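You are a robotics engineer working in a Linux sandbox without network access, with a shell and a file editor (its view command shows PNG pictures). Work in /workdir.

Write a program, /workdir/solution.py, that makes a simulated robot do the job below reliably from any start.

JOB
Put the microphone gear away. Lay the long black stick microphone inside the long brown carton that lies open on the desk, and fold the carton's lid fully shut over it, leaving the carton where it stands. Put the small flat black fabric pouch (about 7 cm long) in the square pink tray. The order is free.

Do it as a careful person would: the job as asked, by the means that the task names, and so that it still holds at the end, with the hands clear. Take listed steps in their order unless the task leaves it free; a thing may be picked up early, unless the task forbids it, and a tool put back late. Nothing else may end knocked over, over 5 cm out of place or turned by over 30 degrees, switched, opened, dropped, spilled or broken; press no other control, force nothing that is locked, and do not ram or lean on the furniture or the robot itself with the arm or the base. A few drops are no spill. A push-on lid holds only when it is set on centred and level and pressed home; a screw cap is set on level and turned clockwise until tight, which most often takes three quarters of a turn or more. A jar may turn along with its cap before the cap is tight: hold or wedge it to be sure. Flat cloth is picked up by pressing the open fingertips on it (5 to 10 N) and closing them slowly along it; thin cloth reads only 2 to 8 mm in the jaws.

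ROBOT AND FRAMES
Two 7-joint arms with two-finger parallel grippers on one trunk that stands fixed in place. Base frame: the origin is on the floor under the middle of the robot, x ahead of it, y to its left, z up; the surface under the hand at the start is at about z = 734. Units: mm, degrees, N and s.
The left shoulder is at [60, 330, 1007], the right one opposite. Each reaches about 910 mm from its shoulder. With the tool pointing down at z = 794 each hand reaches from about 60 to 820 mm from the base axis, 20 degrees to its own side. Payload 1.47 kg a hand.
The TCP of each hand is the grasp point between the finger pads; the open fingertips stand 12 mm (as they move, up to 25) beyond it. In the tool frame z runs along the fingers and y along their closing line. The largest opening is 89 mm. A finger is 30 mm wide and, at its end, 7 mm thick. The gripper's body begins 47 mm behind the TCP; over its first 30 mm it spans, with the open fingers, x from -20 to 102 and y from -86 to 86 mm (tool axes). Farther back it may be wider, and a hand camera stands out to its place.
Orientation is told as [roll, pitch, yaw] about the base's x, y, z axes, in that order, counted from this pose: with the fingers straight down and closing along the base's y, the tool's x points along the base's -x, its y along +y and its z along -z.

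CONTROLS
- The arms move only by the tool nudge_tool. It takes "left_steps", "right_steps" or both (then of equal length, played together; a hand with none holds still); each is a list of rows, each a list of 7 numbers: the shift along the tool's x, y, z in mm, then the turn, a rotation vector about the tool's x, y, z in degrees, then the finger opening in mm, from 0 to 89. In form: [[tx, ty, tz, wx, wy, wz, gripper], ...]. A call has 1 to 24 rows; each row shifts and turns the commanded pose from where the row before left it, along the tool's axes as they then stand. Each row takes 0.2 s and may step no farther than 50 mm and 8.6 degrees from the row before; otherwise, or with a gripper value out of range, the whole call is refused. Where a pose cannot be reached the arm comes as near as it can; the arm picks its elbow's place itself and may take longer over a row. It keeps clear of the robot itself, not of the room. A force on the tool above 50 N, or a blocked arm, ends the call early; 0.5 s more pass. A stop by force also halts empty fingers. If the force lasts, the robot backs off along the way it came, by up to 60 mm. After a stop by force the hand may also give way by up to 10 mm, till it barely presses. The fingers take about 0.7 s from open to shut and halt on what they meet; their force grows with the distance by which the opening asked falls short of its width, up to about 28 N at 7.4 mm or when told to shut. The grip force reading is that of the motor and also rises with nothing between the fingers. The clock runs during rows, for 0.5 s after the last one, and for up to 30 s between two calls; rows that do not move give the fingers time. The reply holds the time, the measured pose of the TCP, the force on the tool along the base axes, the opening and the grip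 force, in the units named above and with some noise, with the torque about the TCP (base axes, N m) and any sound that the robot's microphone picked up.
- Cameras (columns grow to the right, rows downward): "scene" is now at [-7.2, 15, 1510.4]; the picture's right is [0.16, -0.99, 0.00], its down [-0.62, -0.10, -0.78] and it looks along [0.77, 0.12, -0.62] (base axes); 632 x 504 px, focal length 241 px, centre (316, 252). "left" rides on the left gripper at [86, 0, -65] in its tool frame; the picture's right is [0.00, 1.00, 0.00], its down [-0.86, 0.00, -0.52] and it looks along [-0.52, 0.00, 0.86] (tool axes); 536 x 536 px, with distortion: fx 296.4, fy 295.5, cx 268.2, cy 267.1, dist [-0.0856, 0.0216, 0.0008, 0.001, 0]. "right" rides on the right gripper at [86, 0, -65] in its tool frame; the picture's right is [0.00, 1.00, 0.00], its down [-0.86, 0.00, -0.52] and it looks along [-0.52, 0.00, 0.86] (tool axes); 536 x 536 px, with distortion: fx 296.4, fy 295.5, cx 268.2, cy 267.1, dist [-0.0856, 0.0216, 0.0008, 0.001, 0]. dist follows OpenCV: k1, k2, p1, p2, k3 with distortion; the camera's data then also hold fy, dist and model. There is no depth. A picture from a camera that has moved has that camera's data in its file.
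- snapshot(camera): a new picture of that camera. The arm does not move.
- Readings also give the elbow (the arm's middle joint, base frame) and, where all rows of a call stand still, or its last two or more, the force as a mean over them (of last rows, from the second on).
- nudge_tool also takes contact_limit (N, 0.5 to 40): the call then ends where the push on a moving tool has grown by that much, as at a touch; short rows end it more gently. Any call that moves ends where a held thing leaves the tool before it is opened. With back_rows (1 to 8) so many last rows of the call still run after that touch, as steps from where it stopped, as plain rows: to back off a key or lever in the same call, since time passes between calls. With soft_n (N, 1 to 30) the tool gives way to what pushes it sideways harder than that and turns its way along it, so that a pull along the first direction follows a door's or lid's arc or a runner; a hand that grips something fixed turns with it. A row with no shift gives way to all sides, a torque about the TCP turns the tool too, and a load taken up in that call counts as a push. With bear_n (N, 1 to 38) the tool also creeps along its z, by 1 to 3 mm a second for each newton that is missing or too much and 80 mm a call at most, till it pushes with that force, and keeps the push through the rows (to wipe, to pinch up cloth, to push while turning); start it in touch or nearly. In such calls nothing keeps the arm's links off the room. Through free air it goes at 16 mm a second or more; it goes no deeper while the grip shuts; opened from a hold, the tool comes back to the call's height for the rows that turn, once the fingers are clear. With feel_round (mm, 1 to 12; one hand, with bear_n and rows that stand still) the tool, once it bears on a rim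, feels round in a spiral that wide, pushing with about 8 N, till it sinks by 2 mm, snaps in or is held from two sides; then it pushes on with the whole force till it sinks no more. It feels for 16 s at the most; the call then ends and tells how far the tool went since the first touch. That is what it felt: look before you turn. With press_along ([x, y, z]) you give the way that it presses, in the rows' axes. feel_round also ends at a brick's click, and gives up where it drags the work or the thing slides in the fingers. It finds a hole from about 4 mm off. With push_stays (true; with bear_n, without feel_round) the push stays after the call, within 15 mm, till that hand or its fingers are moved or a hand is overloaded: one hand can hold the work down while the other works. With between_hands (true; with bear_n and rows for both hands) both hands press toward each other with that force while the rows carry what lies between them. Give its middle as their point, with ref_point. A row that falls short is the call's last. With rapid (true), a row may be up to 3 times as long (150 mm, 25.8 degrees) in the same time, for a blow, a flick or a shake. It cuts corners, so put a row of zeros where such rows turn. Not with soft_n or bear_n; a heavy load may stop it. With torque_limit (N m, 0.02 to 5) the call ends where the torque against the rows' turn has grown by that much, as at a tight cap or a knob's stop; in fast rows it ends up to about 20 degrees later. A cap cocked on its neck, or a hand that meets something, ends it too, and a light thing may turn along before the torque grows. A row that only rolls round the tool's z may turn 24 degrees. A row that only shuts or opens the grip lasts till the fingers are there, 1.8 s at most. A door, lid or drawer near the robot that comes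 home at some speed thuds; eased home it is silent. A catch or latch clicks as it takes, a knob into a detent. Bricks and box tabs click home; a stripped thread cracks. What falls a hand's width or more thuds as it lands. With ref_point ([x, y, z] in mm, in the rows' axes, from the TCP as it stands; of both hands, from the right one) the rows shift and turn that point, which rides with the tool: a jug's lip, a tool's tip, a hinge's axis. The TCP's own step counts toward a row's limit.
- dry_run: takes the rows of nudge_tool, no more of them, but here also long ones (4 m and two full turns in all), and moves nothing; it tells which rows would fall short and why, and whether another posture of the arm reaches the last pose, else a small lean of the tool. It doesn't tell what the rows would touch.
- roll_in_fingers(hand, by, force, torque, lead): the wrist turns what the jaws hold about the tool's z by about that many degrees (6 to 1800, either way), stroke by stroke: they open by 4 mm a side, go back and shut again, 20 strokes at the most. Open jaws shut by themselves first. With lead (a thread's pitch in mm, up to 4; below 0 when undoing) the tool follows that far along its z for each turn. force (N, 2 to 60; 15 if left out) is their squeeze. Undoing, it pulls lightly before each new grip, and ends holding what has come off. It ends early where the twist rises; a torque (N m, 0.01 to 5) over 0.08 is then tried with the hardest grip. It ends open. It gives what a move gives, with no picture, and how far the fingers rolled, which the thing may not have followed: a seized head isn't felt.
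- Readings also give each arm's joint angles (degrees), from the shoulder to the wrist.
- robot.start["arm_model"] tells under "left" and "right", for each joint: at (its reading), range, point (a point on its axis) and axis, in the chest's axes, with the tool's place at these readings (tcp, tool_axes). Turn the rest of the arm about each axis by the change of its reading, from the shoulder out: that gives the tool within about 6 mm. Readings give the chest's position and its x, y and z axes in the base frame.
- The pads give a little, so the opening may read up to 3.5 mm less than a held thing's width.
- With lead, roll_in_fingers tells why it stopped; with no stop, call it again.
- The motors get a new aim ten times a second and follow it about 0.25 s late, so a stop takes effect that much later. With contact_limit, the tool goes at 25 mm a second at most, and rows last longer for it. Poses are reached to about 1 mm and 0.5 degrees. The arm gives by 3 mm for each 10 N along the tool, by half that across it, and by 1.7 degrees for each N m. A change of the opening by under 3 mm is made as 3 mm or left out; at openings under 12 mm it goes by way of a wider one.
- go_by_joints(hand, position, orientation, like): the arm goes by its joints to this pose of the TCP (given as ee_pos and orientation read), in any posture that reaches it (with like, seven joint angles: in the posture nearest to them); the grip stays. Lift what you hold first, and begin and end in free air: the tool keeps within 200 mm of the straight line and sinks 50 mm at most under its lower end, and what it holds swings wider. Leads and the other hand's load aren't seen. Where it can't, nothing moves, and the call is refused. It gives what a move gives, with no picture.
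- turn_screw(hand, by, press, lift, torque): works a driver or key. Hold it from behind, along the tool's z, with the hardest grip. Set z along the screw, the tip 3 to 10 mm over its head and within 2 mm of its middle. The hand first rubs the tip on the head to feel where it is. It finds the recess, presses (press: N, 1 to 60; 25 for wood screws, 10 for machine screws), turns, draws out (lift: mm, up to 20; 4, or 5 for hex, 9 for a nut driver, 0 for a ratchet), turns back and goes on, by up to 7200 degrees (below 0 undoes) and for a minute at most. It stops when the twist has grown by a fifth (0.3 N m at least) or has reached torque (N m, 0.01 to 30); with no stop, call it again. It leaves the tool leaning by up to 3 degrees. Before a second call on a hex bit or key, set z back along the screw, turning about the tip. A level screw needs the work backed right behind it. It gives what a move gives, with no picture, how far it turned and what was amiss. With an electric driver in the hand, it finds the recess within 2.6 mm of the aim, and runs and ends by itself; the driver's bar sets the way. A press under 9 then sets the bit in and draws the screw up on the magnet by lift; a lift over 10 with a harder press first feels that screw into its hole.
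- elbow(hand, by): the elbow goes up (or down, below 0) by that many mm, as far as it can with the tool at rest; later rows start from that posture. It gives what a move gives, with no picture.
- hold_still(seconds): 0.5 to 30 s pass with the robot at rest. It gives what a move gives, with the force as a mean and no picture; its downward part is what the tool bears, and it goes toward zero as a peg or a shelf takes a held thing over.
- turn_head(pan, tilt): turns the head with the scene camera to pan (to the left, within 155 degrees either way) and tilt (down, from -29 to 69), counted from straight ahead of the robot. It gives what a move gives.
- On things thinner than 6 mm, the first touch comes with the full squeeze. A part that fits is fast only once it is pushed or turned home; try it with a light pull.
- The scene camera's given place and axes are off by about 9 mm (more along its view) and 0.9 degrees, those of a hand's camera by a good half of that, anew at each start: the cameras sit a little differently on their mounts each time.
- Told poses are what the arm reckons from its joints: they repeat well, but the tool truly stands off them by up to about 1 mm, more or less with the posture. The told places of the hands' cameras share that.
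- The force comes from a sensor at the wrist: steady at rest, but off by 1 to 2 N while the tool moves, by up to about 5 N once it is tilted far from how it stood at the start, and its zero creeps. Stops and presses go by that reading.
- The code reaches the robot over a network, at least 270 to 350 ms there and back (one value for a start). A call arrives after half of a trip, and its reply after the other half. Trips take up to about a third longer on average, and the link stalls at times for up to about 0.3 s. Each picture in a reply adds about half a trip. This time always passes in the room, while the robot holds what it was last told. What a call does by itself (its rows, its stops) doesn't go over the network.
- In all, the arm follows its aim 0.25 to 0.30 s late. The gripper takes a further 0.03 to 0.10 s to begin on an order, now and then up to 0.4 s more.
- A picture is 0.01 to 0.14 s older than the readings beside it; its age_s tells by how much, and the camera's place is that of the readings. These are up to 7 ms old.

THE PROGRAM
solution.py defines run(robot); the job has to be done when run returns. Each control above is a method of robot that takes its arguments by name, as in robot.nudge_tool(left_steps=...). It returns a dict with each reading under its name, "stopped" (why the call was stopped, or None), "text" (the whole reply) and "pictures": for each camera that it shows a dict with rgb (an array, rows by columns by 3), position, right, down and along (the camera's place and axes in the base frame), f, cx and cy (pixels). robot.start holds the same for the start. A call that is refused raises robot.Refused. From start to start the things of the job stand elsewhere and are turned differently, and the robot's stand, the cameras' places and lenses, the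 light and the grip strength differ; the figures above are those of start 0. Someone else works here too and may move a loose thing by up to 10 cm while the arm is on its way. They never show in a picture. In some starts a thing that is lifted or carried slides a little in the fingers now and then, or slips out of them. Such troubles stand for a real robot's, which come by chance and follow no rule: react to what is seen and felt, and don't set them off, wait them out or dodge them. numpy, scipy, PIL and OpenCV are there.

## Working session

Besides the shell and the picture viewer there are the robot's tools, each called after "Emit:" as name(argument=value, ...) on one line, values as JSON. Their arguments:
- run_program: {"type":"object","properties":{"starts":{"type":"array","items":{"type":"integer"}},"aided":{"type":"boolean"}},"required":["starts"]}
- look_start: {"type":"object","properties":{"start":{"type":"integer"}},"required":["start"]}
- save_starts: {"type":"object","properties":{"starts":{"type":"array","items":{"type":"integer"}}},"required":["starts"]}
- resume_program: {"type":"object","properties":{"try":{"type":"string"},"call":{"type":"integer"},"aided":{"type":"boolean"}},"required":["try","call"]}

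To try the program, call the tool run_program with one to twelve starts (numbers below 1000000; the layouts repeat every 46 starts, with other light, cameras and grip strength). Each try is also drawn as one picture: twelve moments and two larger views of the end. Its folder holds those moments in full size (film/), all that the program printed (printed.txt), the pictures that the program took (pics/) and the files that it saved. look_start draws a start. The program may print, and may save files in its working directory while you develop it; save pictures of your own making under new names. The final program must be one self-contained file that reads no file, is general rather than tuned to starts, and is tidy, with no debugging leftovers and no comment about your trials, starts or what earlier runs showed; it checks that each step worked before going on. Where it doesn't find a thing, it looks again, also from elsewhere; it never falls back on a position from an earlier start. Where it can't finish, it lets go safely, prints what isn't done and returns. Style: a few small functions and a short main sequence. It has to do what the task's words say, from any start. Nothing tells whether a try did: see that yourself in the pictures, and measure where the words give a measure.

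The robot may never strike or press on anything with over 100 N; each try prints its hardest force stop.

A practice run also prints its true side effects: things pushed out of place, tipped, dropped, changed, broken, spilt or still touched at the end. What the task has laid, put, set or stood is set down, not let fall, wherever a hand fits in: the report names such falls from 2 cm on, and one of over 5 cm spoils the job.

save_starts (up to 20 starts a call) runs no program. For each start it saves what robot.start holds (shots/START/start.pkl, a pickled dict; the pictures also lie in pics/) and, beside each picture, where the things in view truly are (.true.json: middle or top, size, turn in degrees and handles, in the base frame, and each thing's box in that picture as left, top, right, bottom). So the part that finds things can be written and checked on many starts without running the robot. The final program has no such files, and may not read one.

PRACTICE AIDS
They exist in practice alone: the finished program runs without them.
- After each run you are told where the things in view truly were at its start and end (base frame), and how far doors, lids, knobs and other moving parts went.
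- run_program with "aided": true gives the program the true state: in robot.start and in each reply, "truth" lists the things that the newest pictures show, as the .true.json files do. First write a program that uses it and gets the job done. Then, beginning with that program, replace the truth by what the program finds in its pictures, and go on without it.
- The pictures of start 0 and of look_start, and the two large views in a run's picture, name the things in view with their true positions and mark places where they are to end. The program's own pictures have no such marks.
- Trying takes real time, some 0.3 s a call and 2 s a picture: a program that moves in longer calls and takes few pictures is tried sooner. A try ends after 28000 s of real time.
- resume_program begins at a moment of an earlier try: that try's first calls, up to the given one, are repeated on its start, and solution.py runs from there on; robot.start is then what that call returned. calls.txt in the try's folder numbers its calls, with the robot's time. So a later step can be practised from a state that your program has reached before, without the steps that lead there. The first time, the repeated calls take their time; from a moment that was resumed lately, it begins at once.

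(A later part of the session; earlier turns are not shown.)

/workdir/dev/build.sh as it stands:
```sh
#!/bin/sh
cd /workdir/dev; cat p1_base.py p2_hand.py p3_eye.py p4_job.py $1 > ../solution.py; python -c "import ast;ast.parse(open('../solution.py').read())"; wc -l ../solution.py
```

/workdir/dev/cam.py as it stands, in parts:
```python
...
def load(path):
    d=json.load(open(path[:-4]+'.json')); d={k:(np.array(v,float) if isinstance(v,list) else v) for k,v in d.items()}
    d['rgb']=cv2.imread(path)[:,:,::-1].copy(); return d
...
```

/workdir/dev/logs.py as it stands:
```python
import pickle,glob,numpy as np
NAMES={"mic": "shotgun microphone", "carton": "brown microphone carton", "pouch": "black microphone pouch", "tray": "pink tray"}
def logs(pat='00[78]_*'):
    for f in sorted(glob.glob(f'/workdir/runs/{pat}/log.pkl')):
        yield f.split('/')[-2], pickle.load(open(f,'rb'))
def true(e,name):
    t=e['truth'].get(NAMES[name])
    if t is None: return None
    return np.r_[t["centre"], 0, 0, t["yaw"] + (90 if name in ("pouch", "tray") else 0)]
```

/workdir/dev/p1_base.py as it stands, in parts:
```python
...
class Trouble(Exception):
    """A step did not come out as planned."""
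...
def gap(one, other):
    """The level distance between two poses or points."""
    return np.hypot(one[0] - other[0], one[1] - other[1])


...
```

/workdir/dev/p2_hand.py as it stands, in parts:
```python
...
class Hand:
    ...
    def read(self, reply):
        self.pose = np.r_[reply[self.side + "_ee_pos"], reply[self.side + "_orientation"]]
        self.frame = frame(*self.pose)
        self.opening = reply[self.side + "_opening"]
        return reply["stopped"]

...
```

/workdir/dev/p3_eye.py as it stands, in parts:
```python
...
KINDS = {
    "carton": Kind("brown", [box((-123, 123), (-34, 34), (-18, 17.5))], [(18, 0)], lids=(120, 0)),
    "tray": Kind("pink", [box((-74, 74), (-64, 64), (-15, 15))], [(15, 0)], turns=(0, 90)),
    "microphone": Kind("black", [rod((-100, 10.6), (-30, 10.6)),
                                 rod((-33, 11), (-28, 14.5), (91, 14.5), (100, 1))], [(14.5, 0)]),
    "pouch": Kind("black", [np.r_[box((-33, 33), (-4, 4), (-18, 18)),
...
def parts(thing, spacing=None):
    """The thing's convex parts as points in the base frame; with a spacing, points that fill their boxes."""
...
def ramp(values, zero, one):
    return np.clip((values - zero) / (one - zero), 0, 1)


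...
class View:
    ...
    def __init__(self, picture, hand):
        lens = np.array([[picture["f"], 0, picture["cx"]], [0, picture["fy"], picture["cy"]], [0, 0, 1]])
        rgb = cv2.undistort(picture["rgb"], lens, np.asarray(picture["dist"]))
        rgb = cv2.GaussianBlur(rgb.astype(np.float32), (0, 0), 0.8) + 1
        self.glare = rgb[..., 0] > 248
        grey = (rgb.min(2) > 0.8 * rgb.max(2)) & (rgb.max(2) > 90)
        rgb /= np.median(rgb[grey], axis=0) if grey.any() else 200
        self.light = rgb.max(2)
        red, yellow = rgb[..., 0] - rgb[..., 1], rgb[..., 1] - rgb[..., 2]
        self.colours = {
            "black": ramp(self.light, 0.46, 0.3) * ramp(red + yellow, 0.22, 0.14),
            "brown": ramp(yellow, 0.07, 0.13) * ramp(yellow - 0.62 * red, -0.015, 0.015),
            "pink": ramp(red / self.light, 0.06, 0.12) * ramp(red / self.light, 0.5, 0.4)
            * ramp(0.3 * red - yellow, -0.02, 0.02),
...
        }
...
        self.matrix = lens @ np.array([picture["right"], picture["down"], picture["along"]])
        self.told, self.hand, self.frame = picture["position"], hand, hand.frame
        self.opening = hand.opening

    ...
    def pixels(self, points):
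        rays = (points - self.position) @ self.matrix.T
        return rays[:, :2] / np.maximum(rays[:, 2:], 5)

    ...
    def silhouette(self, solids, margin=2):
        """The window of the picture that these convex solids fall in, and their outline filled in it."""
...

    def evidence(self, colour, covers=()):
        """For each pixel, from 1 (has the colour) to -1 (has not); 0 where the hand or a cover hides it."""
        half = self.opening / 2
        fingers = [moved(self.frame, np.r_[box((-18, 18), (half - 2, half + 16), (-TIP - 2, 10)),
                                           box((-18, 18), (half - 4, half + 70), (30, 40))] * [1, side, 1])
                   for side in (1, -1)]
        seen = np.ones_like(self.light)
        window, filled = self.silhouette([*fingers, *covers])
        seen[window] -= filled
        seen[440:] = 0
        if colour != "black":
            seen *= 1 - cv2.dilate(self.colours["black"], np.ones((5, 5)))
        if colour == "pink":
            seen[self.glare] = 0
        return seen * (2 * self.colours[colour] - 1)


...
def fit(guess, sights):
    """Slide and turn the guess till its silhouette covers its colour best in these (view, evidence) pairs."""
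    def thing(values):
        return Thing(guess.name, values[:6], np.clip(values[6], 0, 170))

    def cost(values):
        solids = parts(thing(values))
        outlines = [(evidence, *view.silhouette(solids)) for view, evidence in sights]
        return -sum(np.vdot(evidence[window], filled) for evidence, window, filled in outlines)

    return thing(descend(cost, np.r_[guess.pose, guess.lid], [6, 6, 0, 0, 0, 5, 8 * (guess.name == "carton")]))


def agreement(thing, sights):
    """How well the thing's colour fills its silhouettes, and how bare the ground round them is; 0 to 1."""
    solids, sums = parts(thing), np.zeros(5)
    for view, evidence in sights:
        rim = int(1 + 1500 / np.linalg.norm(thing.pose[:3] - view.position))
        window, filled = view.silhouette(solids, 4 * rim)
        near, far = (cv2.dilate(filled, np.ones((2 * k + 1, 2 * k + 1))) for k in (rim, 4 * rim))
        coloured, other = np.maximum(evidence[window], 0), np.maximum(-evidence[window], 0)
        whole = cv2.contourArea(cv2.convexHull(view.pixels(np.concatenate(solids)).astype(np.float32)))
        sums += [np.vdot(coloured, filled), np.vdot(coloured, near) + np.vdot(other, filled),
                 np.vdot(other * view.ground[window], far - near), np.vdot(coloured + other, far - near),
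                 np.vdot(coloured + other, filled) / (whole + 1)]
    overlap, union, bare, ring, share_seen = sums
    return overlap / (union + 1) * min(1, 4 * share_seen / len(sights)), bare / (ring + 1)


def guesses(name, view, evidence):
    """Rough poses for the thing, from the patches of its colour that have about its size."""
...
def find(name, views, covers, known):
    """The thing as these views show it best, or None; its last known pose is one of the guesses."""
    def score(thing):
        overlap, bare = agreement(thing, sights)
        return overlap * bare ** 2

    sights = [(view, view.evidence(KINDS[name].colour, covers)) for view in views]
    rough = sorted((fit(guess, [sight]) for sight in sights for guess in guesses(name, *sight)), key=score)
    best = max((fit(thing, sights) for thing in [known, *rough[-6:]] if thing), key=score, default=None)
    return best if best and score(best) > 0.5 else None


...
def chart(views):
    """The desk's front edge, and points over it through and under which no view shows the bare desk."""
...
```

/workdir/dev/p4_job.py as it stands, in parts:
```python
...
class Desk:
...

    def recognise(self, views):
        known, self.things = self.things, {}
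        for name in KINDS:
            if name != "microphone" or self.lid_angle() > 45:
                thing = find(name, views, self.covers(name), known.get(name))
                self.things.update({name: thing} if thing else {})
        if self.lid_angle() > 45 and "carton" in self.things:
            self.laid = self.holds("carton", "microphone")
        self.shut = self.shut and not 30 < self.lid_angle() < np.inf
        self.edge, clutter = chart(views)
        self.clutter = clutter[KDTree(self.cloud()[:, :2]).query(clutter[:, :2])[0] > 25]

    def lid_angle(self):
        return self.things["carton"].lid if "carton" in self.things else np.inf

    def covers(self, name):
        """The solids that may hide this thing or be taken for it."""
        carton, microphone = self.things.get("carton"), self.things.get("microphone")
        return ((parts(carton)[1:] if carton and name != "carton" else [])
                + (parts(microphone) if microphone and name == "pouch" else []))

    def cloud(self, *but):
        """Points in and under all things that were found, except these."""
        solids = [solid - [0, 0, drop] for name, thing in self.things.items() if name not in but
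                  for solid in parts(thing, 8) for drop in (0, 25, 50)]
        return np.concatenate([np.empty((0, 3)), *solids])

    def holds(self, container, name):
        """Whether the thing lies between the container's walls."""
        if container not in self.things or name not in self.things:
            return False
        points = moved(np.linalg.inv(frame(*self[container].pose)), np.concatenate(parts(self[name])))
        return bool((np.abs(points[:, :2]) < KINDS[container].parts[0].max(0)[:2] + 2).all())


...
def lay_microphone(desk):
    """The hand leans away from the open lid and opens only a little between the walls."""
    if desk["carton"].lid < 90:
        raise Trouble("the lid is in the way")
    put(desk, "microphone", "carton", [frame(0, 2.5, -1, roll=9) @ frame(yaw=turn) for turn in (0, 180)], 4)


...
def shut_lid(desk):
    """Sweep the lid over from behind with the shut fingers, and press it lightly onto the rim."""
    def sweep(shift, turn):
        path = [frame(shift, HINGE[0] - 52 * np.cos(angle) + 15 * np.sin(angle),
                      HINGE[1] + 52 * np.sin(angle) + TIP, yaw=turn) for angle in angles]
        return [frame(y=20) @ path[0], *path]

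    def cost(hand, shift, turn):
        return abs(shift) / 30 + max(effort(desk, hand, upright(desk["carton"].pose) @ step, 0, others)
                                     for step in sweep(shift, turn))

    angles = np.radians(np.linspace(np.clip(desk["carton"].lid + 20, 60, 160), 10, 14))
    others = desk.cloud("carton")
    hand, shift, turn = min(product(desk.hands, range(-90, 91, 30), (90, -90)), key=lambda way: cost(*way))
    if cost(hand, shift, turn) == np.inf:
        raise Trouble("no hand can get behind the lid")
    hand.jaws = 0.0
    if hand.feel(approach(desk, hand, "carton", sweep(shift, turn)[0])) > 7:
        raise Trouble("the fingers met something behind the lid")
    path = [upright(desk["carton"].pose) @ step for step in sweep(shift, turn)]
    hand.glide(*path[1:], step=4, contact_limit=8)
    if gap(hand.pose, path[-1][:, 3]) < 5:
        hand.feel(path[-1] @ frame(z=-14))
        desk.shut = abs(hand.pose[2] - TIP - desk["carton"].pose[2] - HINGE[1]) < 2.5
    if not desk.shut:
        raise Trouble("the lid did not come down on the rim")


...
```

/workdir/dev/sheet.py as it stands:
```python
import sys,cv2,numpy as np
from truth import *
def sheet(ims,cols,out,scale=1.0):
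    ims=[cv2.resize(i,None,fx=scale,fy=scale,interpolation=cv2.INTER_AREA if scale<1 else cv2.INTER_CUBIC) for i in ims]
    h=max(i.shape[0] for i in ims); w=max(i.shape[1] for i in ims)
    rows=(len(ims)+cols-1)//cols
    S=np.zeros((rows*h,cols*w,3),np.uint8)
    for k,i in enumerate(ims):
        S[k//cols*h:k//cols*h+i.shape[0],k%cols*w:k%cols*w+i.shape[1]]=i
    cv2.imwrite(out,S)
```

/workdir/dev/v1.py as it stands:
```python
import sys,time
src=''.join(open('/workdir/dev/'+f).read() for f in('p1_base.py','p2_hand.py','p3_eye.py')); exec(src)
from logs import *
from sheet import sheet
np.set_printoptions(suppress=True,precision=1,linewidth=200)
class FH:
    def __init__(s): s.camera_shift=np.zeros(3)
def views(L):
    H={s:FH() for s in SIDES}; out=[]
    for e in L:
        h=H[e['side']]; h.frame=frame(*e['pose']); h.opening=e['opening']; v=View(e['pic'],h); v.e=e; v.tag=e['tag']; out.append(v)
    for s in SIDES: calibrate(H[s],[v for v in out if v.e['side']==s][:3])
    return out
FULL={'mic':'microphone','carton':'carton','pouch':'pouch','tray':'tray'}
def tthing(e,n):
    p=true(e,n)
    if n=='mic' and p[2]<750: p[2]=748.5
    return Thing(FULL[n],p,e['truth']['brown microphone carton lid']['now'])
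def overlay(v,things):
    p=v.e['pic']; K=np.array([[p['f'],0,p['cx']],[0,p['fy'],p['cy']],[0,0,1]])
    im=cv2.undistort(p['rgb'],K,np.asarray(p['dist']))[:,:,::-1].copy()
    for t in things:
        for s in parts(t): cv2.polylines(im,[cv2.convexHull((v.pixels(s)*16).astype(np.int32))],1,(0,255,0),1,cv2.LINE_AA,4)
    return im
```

View /workdir/dev/a.png

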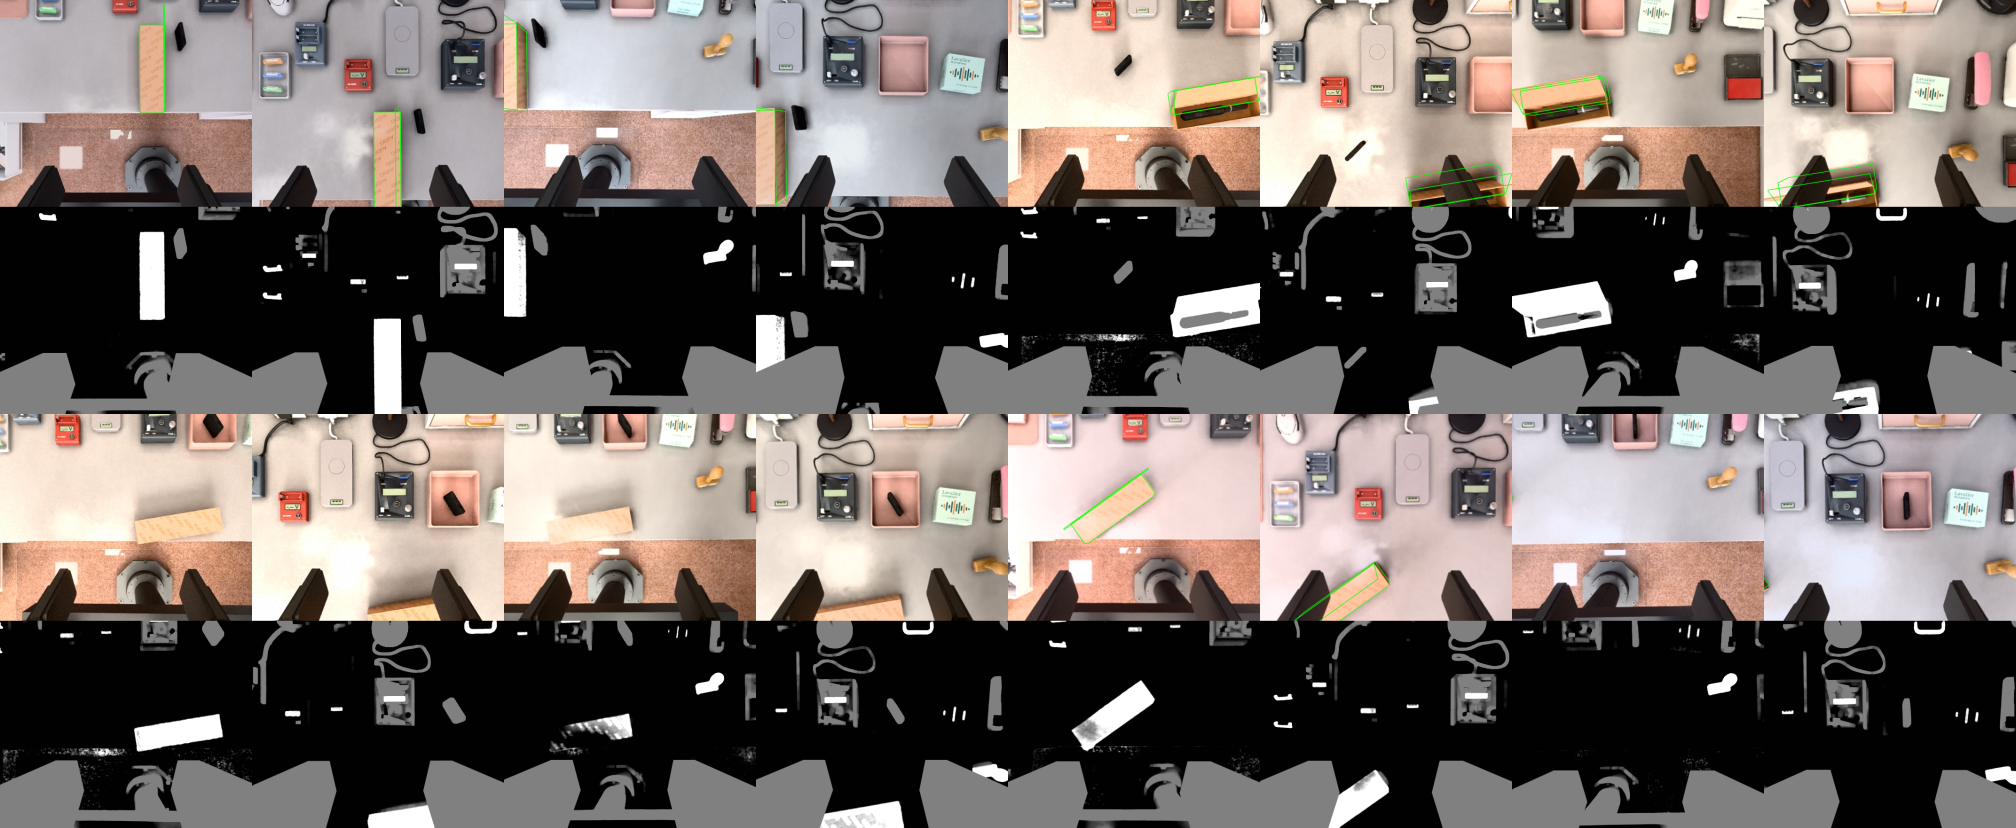

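```bash
cd /workdir/dev; python - <<'E'
s=open('p3_eye.py').read()
s=s.replace('"brown": ramp(yellow, 0.07, 0.13)','"brown": ramp(yellow, 0.05, 0.1)')
s=s.replace('''        foreign''','''        foreign''')
s=s.replace('''        whole = cv2.contourArea''','''        ground = view.ground[window] if KINDS[thing.name].colour == "black" else 1
        whole = cv2.contourArea''').replace('other * view.ground[window]','other * ground')
s=s.replace('[6, 6, 0, 0, 0, 5, 8 * (guess.name == "carton")]','[6, 6, 0, 0, 0, 5, 8 * (guess.lid > 0)]')
s=s.replace('np.clip(values[6], 0, 170)','guess.lid and np.clip(values[6], 90, 170)')
open('p3_eye.py','w').write(s)
E
cat > t10.py <<'E'
from v1 import *
from logs import NAMES as N
def sc(f,S):
    a=agreement(f,S); return a[0]*a[1]**2
pat=sys.argv[1]
for n,L in logs(pat):
    V=views(L); idx=[i for i,v in enumerate(V) if v.tag=='survey']
    for k in range(0,min(len(idx),int(sys.argv[2])*4),4):
        W=[V[i] for i in idx[k:k+4]]; e=W[-1].e; line='%s %d'%(n[4:],idx[k+3]+1); cov=[]
        for name in ('carton','tray','mic','pouch'):
            t=tthing(e,name)
            if name=='mic' and t.lid<45: continue
            S=[(v,v.evidence(KINDS[t.name].colour,cov)) for v in W]
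            F=sorted((fit(g,[s]) for s in S for g in guesses(t.name,*s)),key=lambda f:sc(f,S))[-6:]
            F=sorted([fit(f,S) for f in F],key=lambda f:-sc(f,S))
            if not F: line+=' | %s NONE'%name; continue
            f=F[0]; per=360 if name=='carton' and t.lid>45 else 180
            ok=lambda f: gap(f.pose,t.pose)<15 and abs((f.pose[5]-t.pose[5]+per/2)%per-per/2)<15 and (name!='carton' or abs(f.lid-t.lid)<15) and not f.pose[3]
            line+=' | %s %s%.2f (%.2f) e%.0f'%(name[0],'' if ok(f) else 'WRONG ',sc(f,S),max([sc(g,S) for g in F[1:] if ok(g)!=ok(f)]+[0]),gap(f.pose,t.pose))
            if sc(f,S)<0.55: line+=' LOW %s'%(np.array(agreement(f,S))*100).round()
            if name=='carton': cov=parts(f)[1:]
            if name=='mic': cov=cov+parts(f)
        print(line,flush=True)
E
python t10.py '009_*' 5 > o1.txt & python t10.py '00[78]_*' 1 > o2.txt; wait; cat o1.txt o2.txt
```

```text
start26 6 | c 0.99 (0.73) e4 | t 0.91 (0.71) e4 | m 0.80 (0.38) e3 | p 0.59 (0.47) e4
start26 12 | c 0.98 (0.73) e4 | t 0.91 (0.69) e4 | m 0.68 (0.39) e3 | p 0.58 (0.47) e5
start26 20 | c 0.96 (0.67) e3 | t 0.90 (0.72) e3 | m 0.86 (0.37) e2 | p 0.59 (0.43) e5
start26 26 | c 0.94 (0.84) e3 | t 0.92 (0.70) e3 | p 0.59 (0.52) e4
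start26 34 | c 0.97 (0.86) e4 | t 0.91 (0.66) e3 | p 0.74 (0.45) e5
start3 6 | c 0.98 (0.79) e1 | t 0.98 (0.70) e1 | m 0.81 (0.71) e2 | p 0.68 (0.56) e2
start3 14 | c 0.97 (0.76) e1 | t 0.98 (0.65) e1 | m 0.79 (0.00) e1 | p 0.67 (0.53) e1
start3 20 | c 0.96 (0.00) e1 | t 0.98 (0.65) e1 | p 0.77 (0.52) e1
start3 24 | c 0.97 (0.96) e2 | t 0.98 (0.67) e2 | p 0.82 (0.59) e2
start3 32 | c 0.96 (0.96) e2 | t 0.97 (0.65) e3 | p 0.84 (0.44) e4
start6 6 | c 0.93 (0.74) e4 | t 0.91 (0.76) e3 | m 0.71 (0.41) e7 | p 0.49 (0.35) e4 LOW [74. 82.]
start6 14 | c 0.95 (0.70) e4 | t 0.90 (0.00) e3 | m 0.61 (0.43) e2 | p WRONG 0.36 (0.32) e765 LOW [66. 74.]
start6 18 | c 0.92 (0.67) e4 | t 0.85 (0.65) e4 | m 0.64 (0.52) e3 | p 0.65 (0.31) e3
start6 24 | c 0.96 (0.67) e4 | t 0.84 (0.63) e4 | m 0.64 (0.52) e4 | p 0.80 (0.42) e5
start6 32 | c 0.96 (0.66) e4 | t 0.85 (0.67) e4 | m 0.65 (0.53) e5 | p 0.59 (0.28) e1
start7 6 | c 0.96 (0.78) e3 | t 0.97 (0.69) e4 | m 0.60 (0.44) e8 | p 0.77 (0.42) e5
start7 14 | c 0.96 (0.73) e3 | t 0.97 (0.68) e4 | m 0.72 (0.45) e3 | p 0.78 (0.42) e5
start7 20 | c 0.95 (0.00) e4 | t 0.97 (0.68) e4 | p 0.77 (0.42) e4
start7 28 | c 0.95 (0.00) e4 | t 0.96 (0.67) e5 | p 0.77 (0.43) e2
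start0 6 | c 0.99 (0.54) e4 | t 0.96 (0.70) e4 | m 0.80 (0.00) e4 | p 0.74 (0.41) e5
start2 6 | c 0.99 (0.62) e2 | t 0.97 (0.65) e1 | m 0.73 (0.49) e1 | p 0.81 (0.53) e1
start4 6 | c 0.97 (0.61) e4 | t 0.96 (0.71) e2 | m 0.59 (0.00) e4 | p 0.52 (0.47) e4 LOW [72. 85.]
start14 6 | c 0.98 (0.46) e2 | t 0.96 (0.68) e2 | m 0.85 (0.48) e4 | p 0.79 (0.50) e1
start15 6 | c 0.97 (0.81) e5 | t 0.97 (0.67) e2 | m 0.80 (0.42) e1 | p 0.77 (0.59) e3
start16 6 | c 0.97 (0.52) e6 | t 0.95 (0.65) e3 | m 0.72 (0.67) e5 | p 0.55 (0.47) e1
start22 6 | c 0.97 (0.59) e4 | t 0.96 (0.62) e1 | m 0.57 (0.53) e2 | p 0.76 (0.45) e3
start23 6 | c 0.99 (0.53) e1 | t 0.97 (0.69) e1 | m 0.72 (0.00) e1 | p 0.75 (0.56) e3
start3 6 | c 0.98 (0.79) e1 | t 0.98 (0.68) e1 | m 0.82 (0.70) e2 | p 0.66 (0.51) e2
start36 6 | c 0.99 (0.66) e1 | t 0.96 (0.70) e3 | m 0.85 (0.44) e0 | p 0.71 (0.39) e3
start7 6 | c 0.97 (0.77) e3 | t 0.97 (0.67) e4 | m 0.62 (0.44) e10 | p 0.78 (0.42) e4
start8 6 | c 0.98 (0.58) e2 | t 0.97 (0.72) e2 | m 0.70 (0.00) e5 | p 0.71 (0.43) e1
start9 6 | c 0.98 (0.67) e2 | t 0.96 (0.69) e3 | m 0.77 (0.49) e2 | p 0.78 (0.44) e1
```

```bash
cd /workdir/dev; cat > t11.py <<'E'
from v1 import *
def sc(f,S):
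    a=agreement(f,S); return a[0]*a[1]**2
def feats(thing,sights):
    solids=parts(thing); T=np.zeros(9)
    for view,ev in sights:
        rim=int(1+1500/np.linalg.norm(thing.pose[:3]-view.position))
        w,filled=view.silhouette(solids,5*rim)
        near,far=(cv2.dilate(filled,np.ones((2*k+1,2*k+1))) for k in(rim,4*rim))
        c,o=np.maximum(ev[w],0),np.maximum(-ev[w],0); l=view.light[w]
        whole=cv2.contourArea(cv2.convexHull(view.pixels(np.concatenate(solids)).astype(np.float32)))
        T+=[np.vdot(c,near),np.vdot(c*l,near),np.vdot(c,far-near),np.vdot(c+o,far-near),np.vdot(c+o,filled)/(whole+1),np.vdot((c+o)*np.minimum(l,1),far-near),np.vdot(c+o,filled),np.vdot(o*view.ground[w],far-near),np.vdot(c,filled)]
    return np.r_[agreement(thing,sights),T[1]/(T[0]+1),T[2]/(T[3]+1),T[5]/(T[3]+1),T[4],T[0]/(T[6]+1)]
R=[]
for n,L in logs(sys.argv[1]):
    V=views(L); idx=[i for i,v in enumerate(V) if v.tag=='survey']
    for k in range(0,min(len(idx),int(sys.argv[2])*4),4):
        W=[V[i] for i in idx[k:k+4]]; e=W[-1].e; cov=parts(tthing(e,'carton'))[1:]
        for name in ('mic','pouch'):
            t=tthing(e,name)
            S=[(v,v.evidence('black',cov)) for v in W]
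            F=sorted((fit(g,[s]) for s in S for g in guesses(t.name,*s)),key=lambda f:sc(f,S))
            F=[fit(f,S) for f in F if gap(f.pose,t.pose)>80][-5:]; F=sorted(F,key=lambda f:sc(f,S))[-2:]
            if name=='pouch' or tthing(e,'carton').lid>45: R.append((name,1,n,fit(t,S).pose[:2],feats(fit(t,S),S)))
            for f in F: R.append((name,0,n,f.pose[:2],feats(f,S)))
            if tthing(e,'carton').lid>45: cov=cov+parts(t)
pickle.dump(R,open(sys.argv[3],'wb'))
E
python t11.py '009_*' 5 f1.pkl & python t11.py '00[78]_*' 1 f2.pkl; wait
cat > t12.py <<'E'
import pickle,numpy as np
np.set_printoptions(suppress=True,precision=2,linewidth=200)
R=pickle.load(open('f1.pkl','rb'))+pickle.load(open('f2.pkl','rb'))
print('overlap bare dark spill ringlight seen area')
for name in('mic','pouch'):
    for lab in(1,0):
        X=sorted([r for r in R if r[0]==name and r[1]==lab],key=lambda r:r[4][0]*r[4][1]**2*(1 if lab else -1))
        A=np.array([r[4] for r in X]); print(name,lab,'min',A.min(0),'max',A.max(0))
        for r in X[:7]: print('   ',r[2][4:],r[3].round(),r[4])
E
python t12.py
```

```text
overlap bare dark spill ringlight seen area
mic 1 min [0.64 0.87 0.12 0.   0.56 1.49 0.64] max [0.9  1.   0.21 0.01 0.96 3.52 0.95]
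    start22 [ 414. -153.] [0.76 0.87 0.18 0.01 0.9  2.03 0.86]
    start4 [518. -59.] [0.73 0.9  0.15 0.01 0.93 3.05 0.86]
    start7 [502.   3.] [0.69 0.94 0.17 0.   0.87 1.73 0.82]
    start6 [433. -12.] [0.65 0.97 0.19 0.   0.7  2.39 0.65]
    start7 [500.   4.] [0.7  0.94 0.17 0.   0.87 1.73 0.84]
    start6 [432. -12.] [0.64 1.   0.21 0.   0.7  1.53 0.64]
    start6 [432. -10.] [0.64 1.   0.21 0.   0.69 1.54 0.64]
mic 0 min [0.28 0.76 0.08 0.   0.69 0.38 0.3 ] max [0.65 1.   0.26 0.13 0.93 2.62 0.97]
    start6 [431.  -7.] [0.65 1.   0.21 0.   0.69 1.55 0.65]
    start6 [432.  -8.] [0.64 1.   0.21 0.   0.7  1.56 0.65]
    start6 [433. -11.] [0.64 1.   0.21 0.   0.7  1.56 0.64]
    start22 [ 773. -510.] [0.61 0.94 0.22 0.04 0.84 0.93 0.74]
    start22 [ 773. -510.] [0.6  0.94 0.22 0.04 0.84 0.93 0.75]
    start2 [ 783. -448.] [0.51 0.98 0.22 0.01 0.9  1.31 0.53]
    start2 [ 784. -447.] [0.51 0.98 0.22 0.01 0.9  1.3  0.54]
pouch 1 min [0.61 0.66 0.08 0.   0.79 1.24 0.74] max [0.86 1.   0.18 0.06 0.99 4.29 0.93]
    start6 [571. 254.] [0.74 0.66 0.17 0.   0.98 2.14 0.74]
    start6 [571. 255.] [0.74 0.82 0.18 0.   0.99 2.1  0.74]
    start4 [645.  13.] [0.72 0.85 0.1  0.06 0.79 4.16 0.85]
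    start16 [499. 101.] [0.69 0.89 0.12 0.01 0.84 3.1  0.85]
    start6 [ 734. -121.] [0.75 0.88 0.15 0.   0.9  1.96 0.77]
    start26 [620. 102.] [0.61 0.98 0.15 0.   0.93 4.26 0.77]
    start26 [620. 102.] [0.61 0.98 0.15 0.   0.92 4.29 0.77]
pouch 0 min [0.29 0.63 0.18 0.03 0.64 0.6  0.37] max [0.77 0.97 0.28 0.19 0.89 3.59 1.01]
    start26 [ 766. -489.] [0.77 0.82 0.22 0.15 0.72 1.19 1.  ]
    start26 [ 768. -490.] [0.7  0.82 0.23 0.15 0.73 1.22 0.92]
    start4 [ 764. -444.] [0.58 0.9  0.23 0.08 0.83 1.31 0.73]
    start26 [ 767. -489.] [0.68 0.83 0.22 0.14 0.73 1.25 0.9 ]
    start26 [ 770. -503.] [0.68 0.82 0.22 0.15 0.72 1.32 0.81]
    start3 [ 807. -487.] [0.6  0.87 0.18 0.12 0.78 1.06 0.76]
    start2 [ 759. -443.] [0.58 0.88 0.21 0.11 0.82 1.53 0.73]
```

```bash
cd /workdir/dev; python - <<'E'
s=open('p3_eye.py').read()
s=s.replace('''        self.glare = rgb[..., 0] > 248
''','''        self.glare, white = rgb[..., 0] > 248, rgb.min(2) > 220
''')
s=s.replace('''"grey": ramp(np.ptp(rgb, axis=2), 0.14, 0.1) * ramp(self.light, 0.52, 0.62),''','''"grey": np.maximum(ramp(np.ptp(rgb, axis=2), 0.14, 0.1) * ramp(self.light, 0.5, 0.6), white),''')
s=s.replace('''        self.ground = np.max([self.colours[colour] for colour in ("brown", "pink", "grey")], axis=0)
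''','''        self.ground = self.colours["grey"].copy()
''')
s=s.replace('''    def evidence(self''','''    def add_ground(self, solids):
        """Count these solids, like the bare desk, as a background that black things may have."""
        window, filled = self.silhouette(solids)
        self.ground[window] = np.maximum(self.ground[window], filled)

    def evidence(self''')
s=s.replace('''        return overlap * bare ** 2
''','''        return overlap * bare ** 2 - 0.05 * (thing.lid > 0)      # a lid seen edge-on fits a shut carton too
''').replace('score(best) > 0.5','score(best) > 0.45')
open('p3_eye.py','w').write(s)
s=open('p4_job.py').read()
a=s.index('    def recognise'); b=s.index('    def covers')
s=s[:a]+'''    def recognise(self, views):
        known, self.things = self.things, {}
        for name in KINDS:
            thing = None if name == "microphone" and self.shut else find(name, views, self.covers(name), known.get(name))
            if not thing:
                continue
            self.things[name] = thing
            self.shut = self.shut and not thing.lid
            for view in views:
                view.add_ground(parts(thing))
        if "carton" in self.things and self["carton"].lid:
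            self.laid = self.holds("carton", "microphone")
        self.edge, clutter = chart(views)
        self.clutter = clutter[KDTree(self.cloud()[:, :2]).query(clutter[:, :2])[0] > 25]

'''+s[b:]
s=s.replace('''    if desk["carton"].lid < 90:
        raise Trouble("the lid is in the way")''','''    if not desk["carton"].lid:
        raise Trouble("the lid is in the way")''')
s=s.replace('np.clip(desk["carton"].lid + 20, 60, 160)','np.clip(desk["carton"].lid + 20, 140, 160)')
open('p4_job.py','w').write(s)
s=open('t11.py').read()
s=s.replace("        for name in ('mic','pouch'):","        for v in W: v.add_ground(parts(tthing(e,'carton'))+parts(tthing(e,'tray')))\n        for name in ('mic','pouch'):")
s=s.replace("for f in F if gap(f.pose,t.pose)>80][-5:]; F=sorted(F,","for f in [f for f in F if gap(f.pose,t.pose)>80][-5:]]; F=sorted([f for f in F if gap(f.pose,t.pose)>80],")
open('t11.py','w').write(s)
E
python t11.py '009_*' 5 f1.pkl & python t11.py '00[78]_*' 1 f2.pkl; wait; python t12.py
```

```text
overlap bare dark spill ringlight seen area
mic 1 min [0.64 0.87 0.12 0.   0.56 1.49 0.64] max [0.9  1.   0.21 0.01 0.96 3.52 0.95]
    start22 [ 414. -153.] [0.76 0.87 0.18 0.01 0.9  2.03 0.86]
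    start6 [433. -12.] [0.65 0.96 0.19 0.   0.7  2.39 0.65]
    start6 [432. -12.] [0.64 1.   0.21 0.   0.7  1.53 0.64]
    start7 [502.   3.] [0.69 0.96 0.17 0.   0.87 1.73 0.82]
    start6 [432. -10.] [0.64 1.   0.21 0.   0.69 1.54 0.64]
    start6 [431.  -9.] [0.65 1.   0.21 0.   0.68 1.53 0.65]
    start7 [500.   4.] [0.7  0.97 0.17 0.   0.87 1.73 0.84]
mic 0 min [0.28 0.69 0.08 0.   0.69 0.38 0.3 ] max [0.61 0.99 0.26 0.14 0.93 3.22 0.97]
    start6 [552. 109.] [0.35 0.99 0.11 0.   0.93 2.03 0.41]
    start9 [ 779. -491.] [0.5  0.82 0.2  0.   0.85 1.4  0.52]
    start9 [ 780. -492.] [0.5  0.82 0.2  0.   0.84 1.4  0.52]
    start22 [ 773. -510.] [0.61 0.73 0.22 0.04 0.84 0.93 0.74]
    start22 [ 773. -510.] [0.6  0.73 0.22 0.04 0.84 0.93 0.75]
    start3 [597.  56.] [0.39 0.89 0.08 0.03 0.85 1.73 0.44]
    start26 [ 822. -506.] [0.51 0.77 0.22 0.06 0.78 0.68 0.89]
pouch 1 min [0.61 0.87 0.08 0.   0.79 1.24 0.74] max [0.86 1.   0.18 0.06 0.99 4.29 0.93]
    start16 [499. 101.] [0.69 0.88 0.12 0.01 0.84 3.1  0.85]
    start4 [645.  13.] [0.72 0.87 0.1  0.06 0.79 4.16 0.85]
    start26 [620. 102.] [0.61 0.98 0.15 0.   0.93 4.26 0.77]
    start26 [620. 102.] [0.61 0.98 0.15 0.   0.92 4.29 0.77]
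    start26 [621. 101.] [0.61 0.99 0.15 0.   0.92 4.29 0.75]
    start26 [620. 102.] [0.62 0.98 0.15 0.   0.92 4.26 0.77]
    start3 [660.  56.] [0.81 0.9  0.08 0.03 0.86 2.47 0.83]
pouch 0 min [0.23 0.55 0.17 0.01 0.53 0.51 0.35] max [0.77 0.98 0.29 0.31 0.95 3.61 1.18]
    start15 [ 547. -493.] [0.52 0.85 0.27 0.03 0.77 1.31 0.67]
    start6 [ 575. -507.] [0.66 0.75 0.28 0.05 0.76 1.18 0.78]
    start3 [ 774. -507.] [0.48 0.88 0.24 0.08 0.74 1.04 0.59]
    start6 [ 576. -521.] [0.7  0.72 0.28 0.05 0.74 1.11 0.82]
    start6 [ 574. -507.] [0.63 0.75 0.28 0.04 0.77 1.11 0.75]
    start6 [ 574. -507.] [0.63 0.75 0.28 0.04 0.77 1.1  0.76]
    start26 [ 766. -489.] [0.77 0.67 0.22 0.15 0.72 1.19 1.  ]
```

```bash
cd /workdir/dev; ./build.sh dbg.py
```

```text
680 ../solution.py
```

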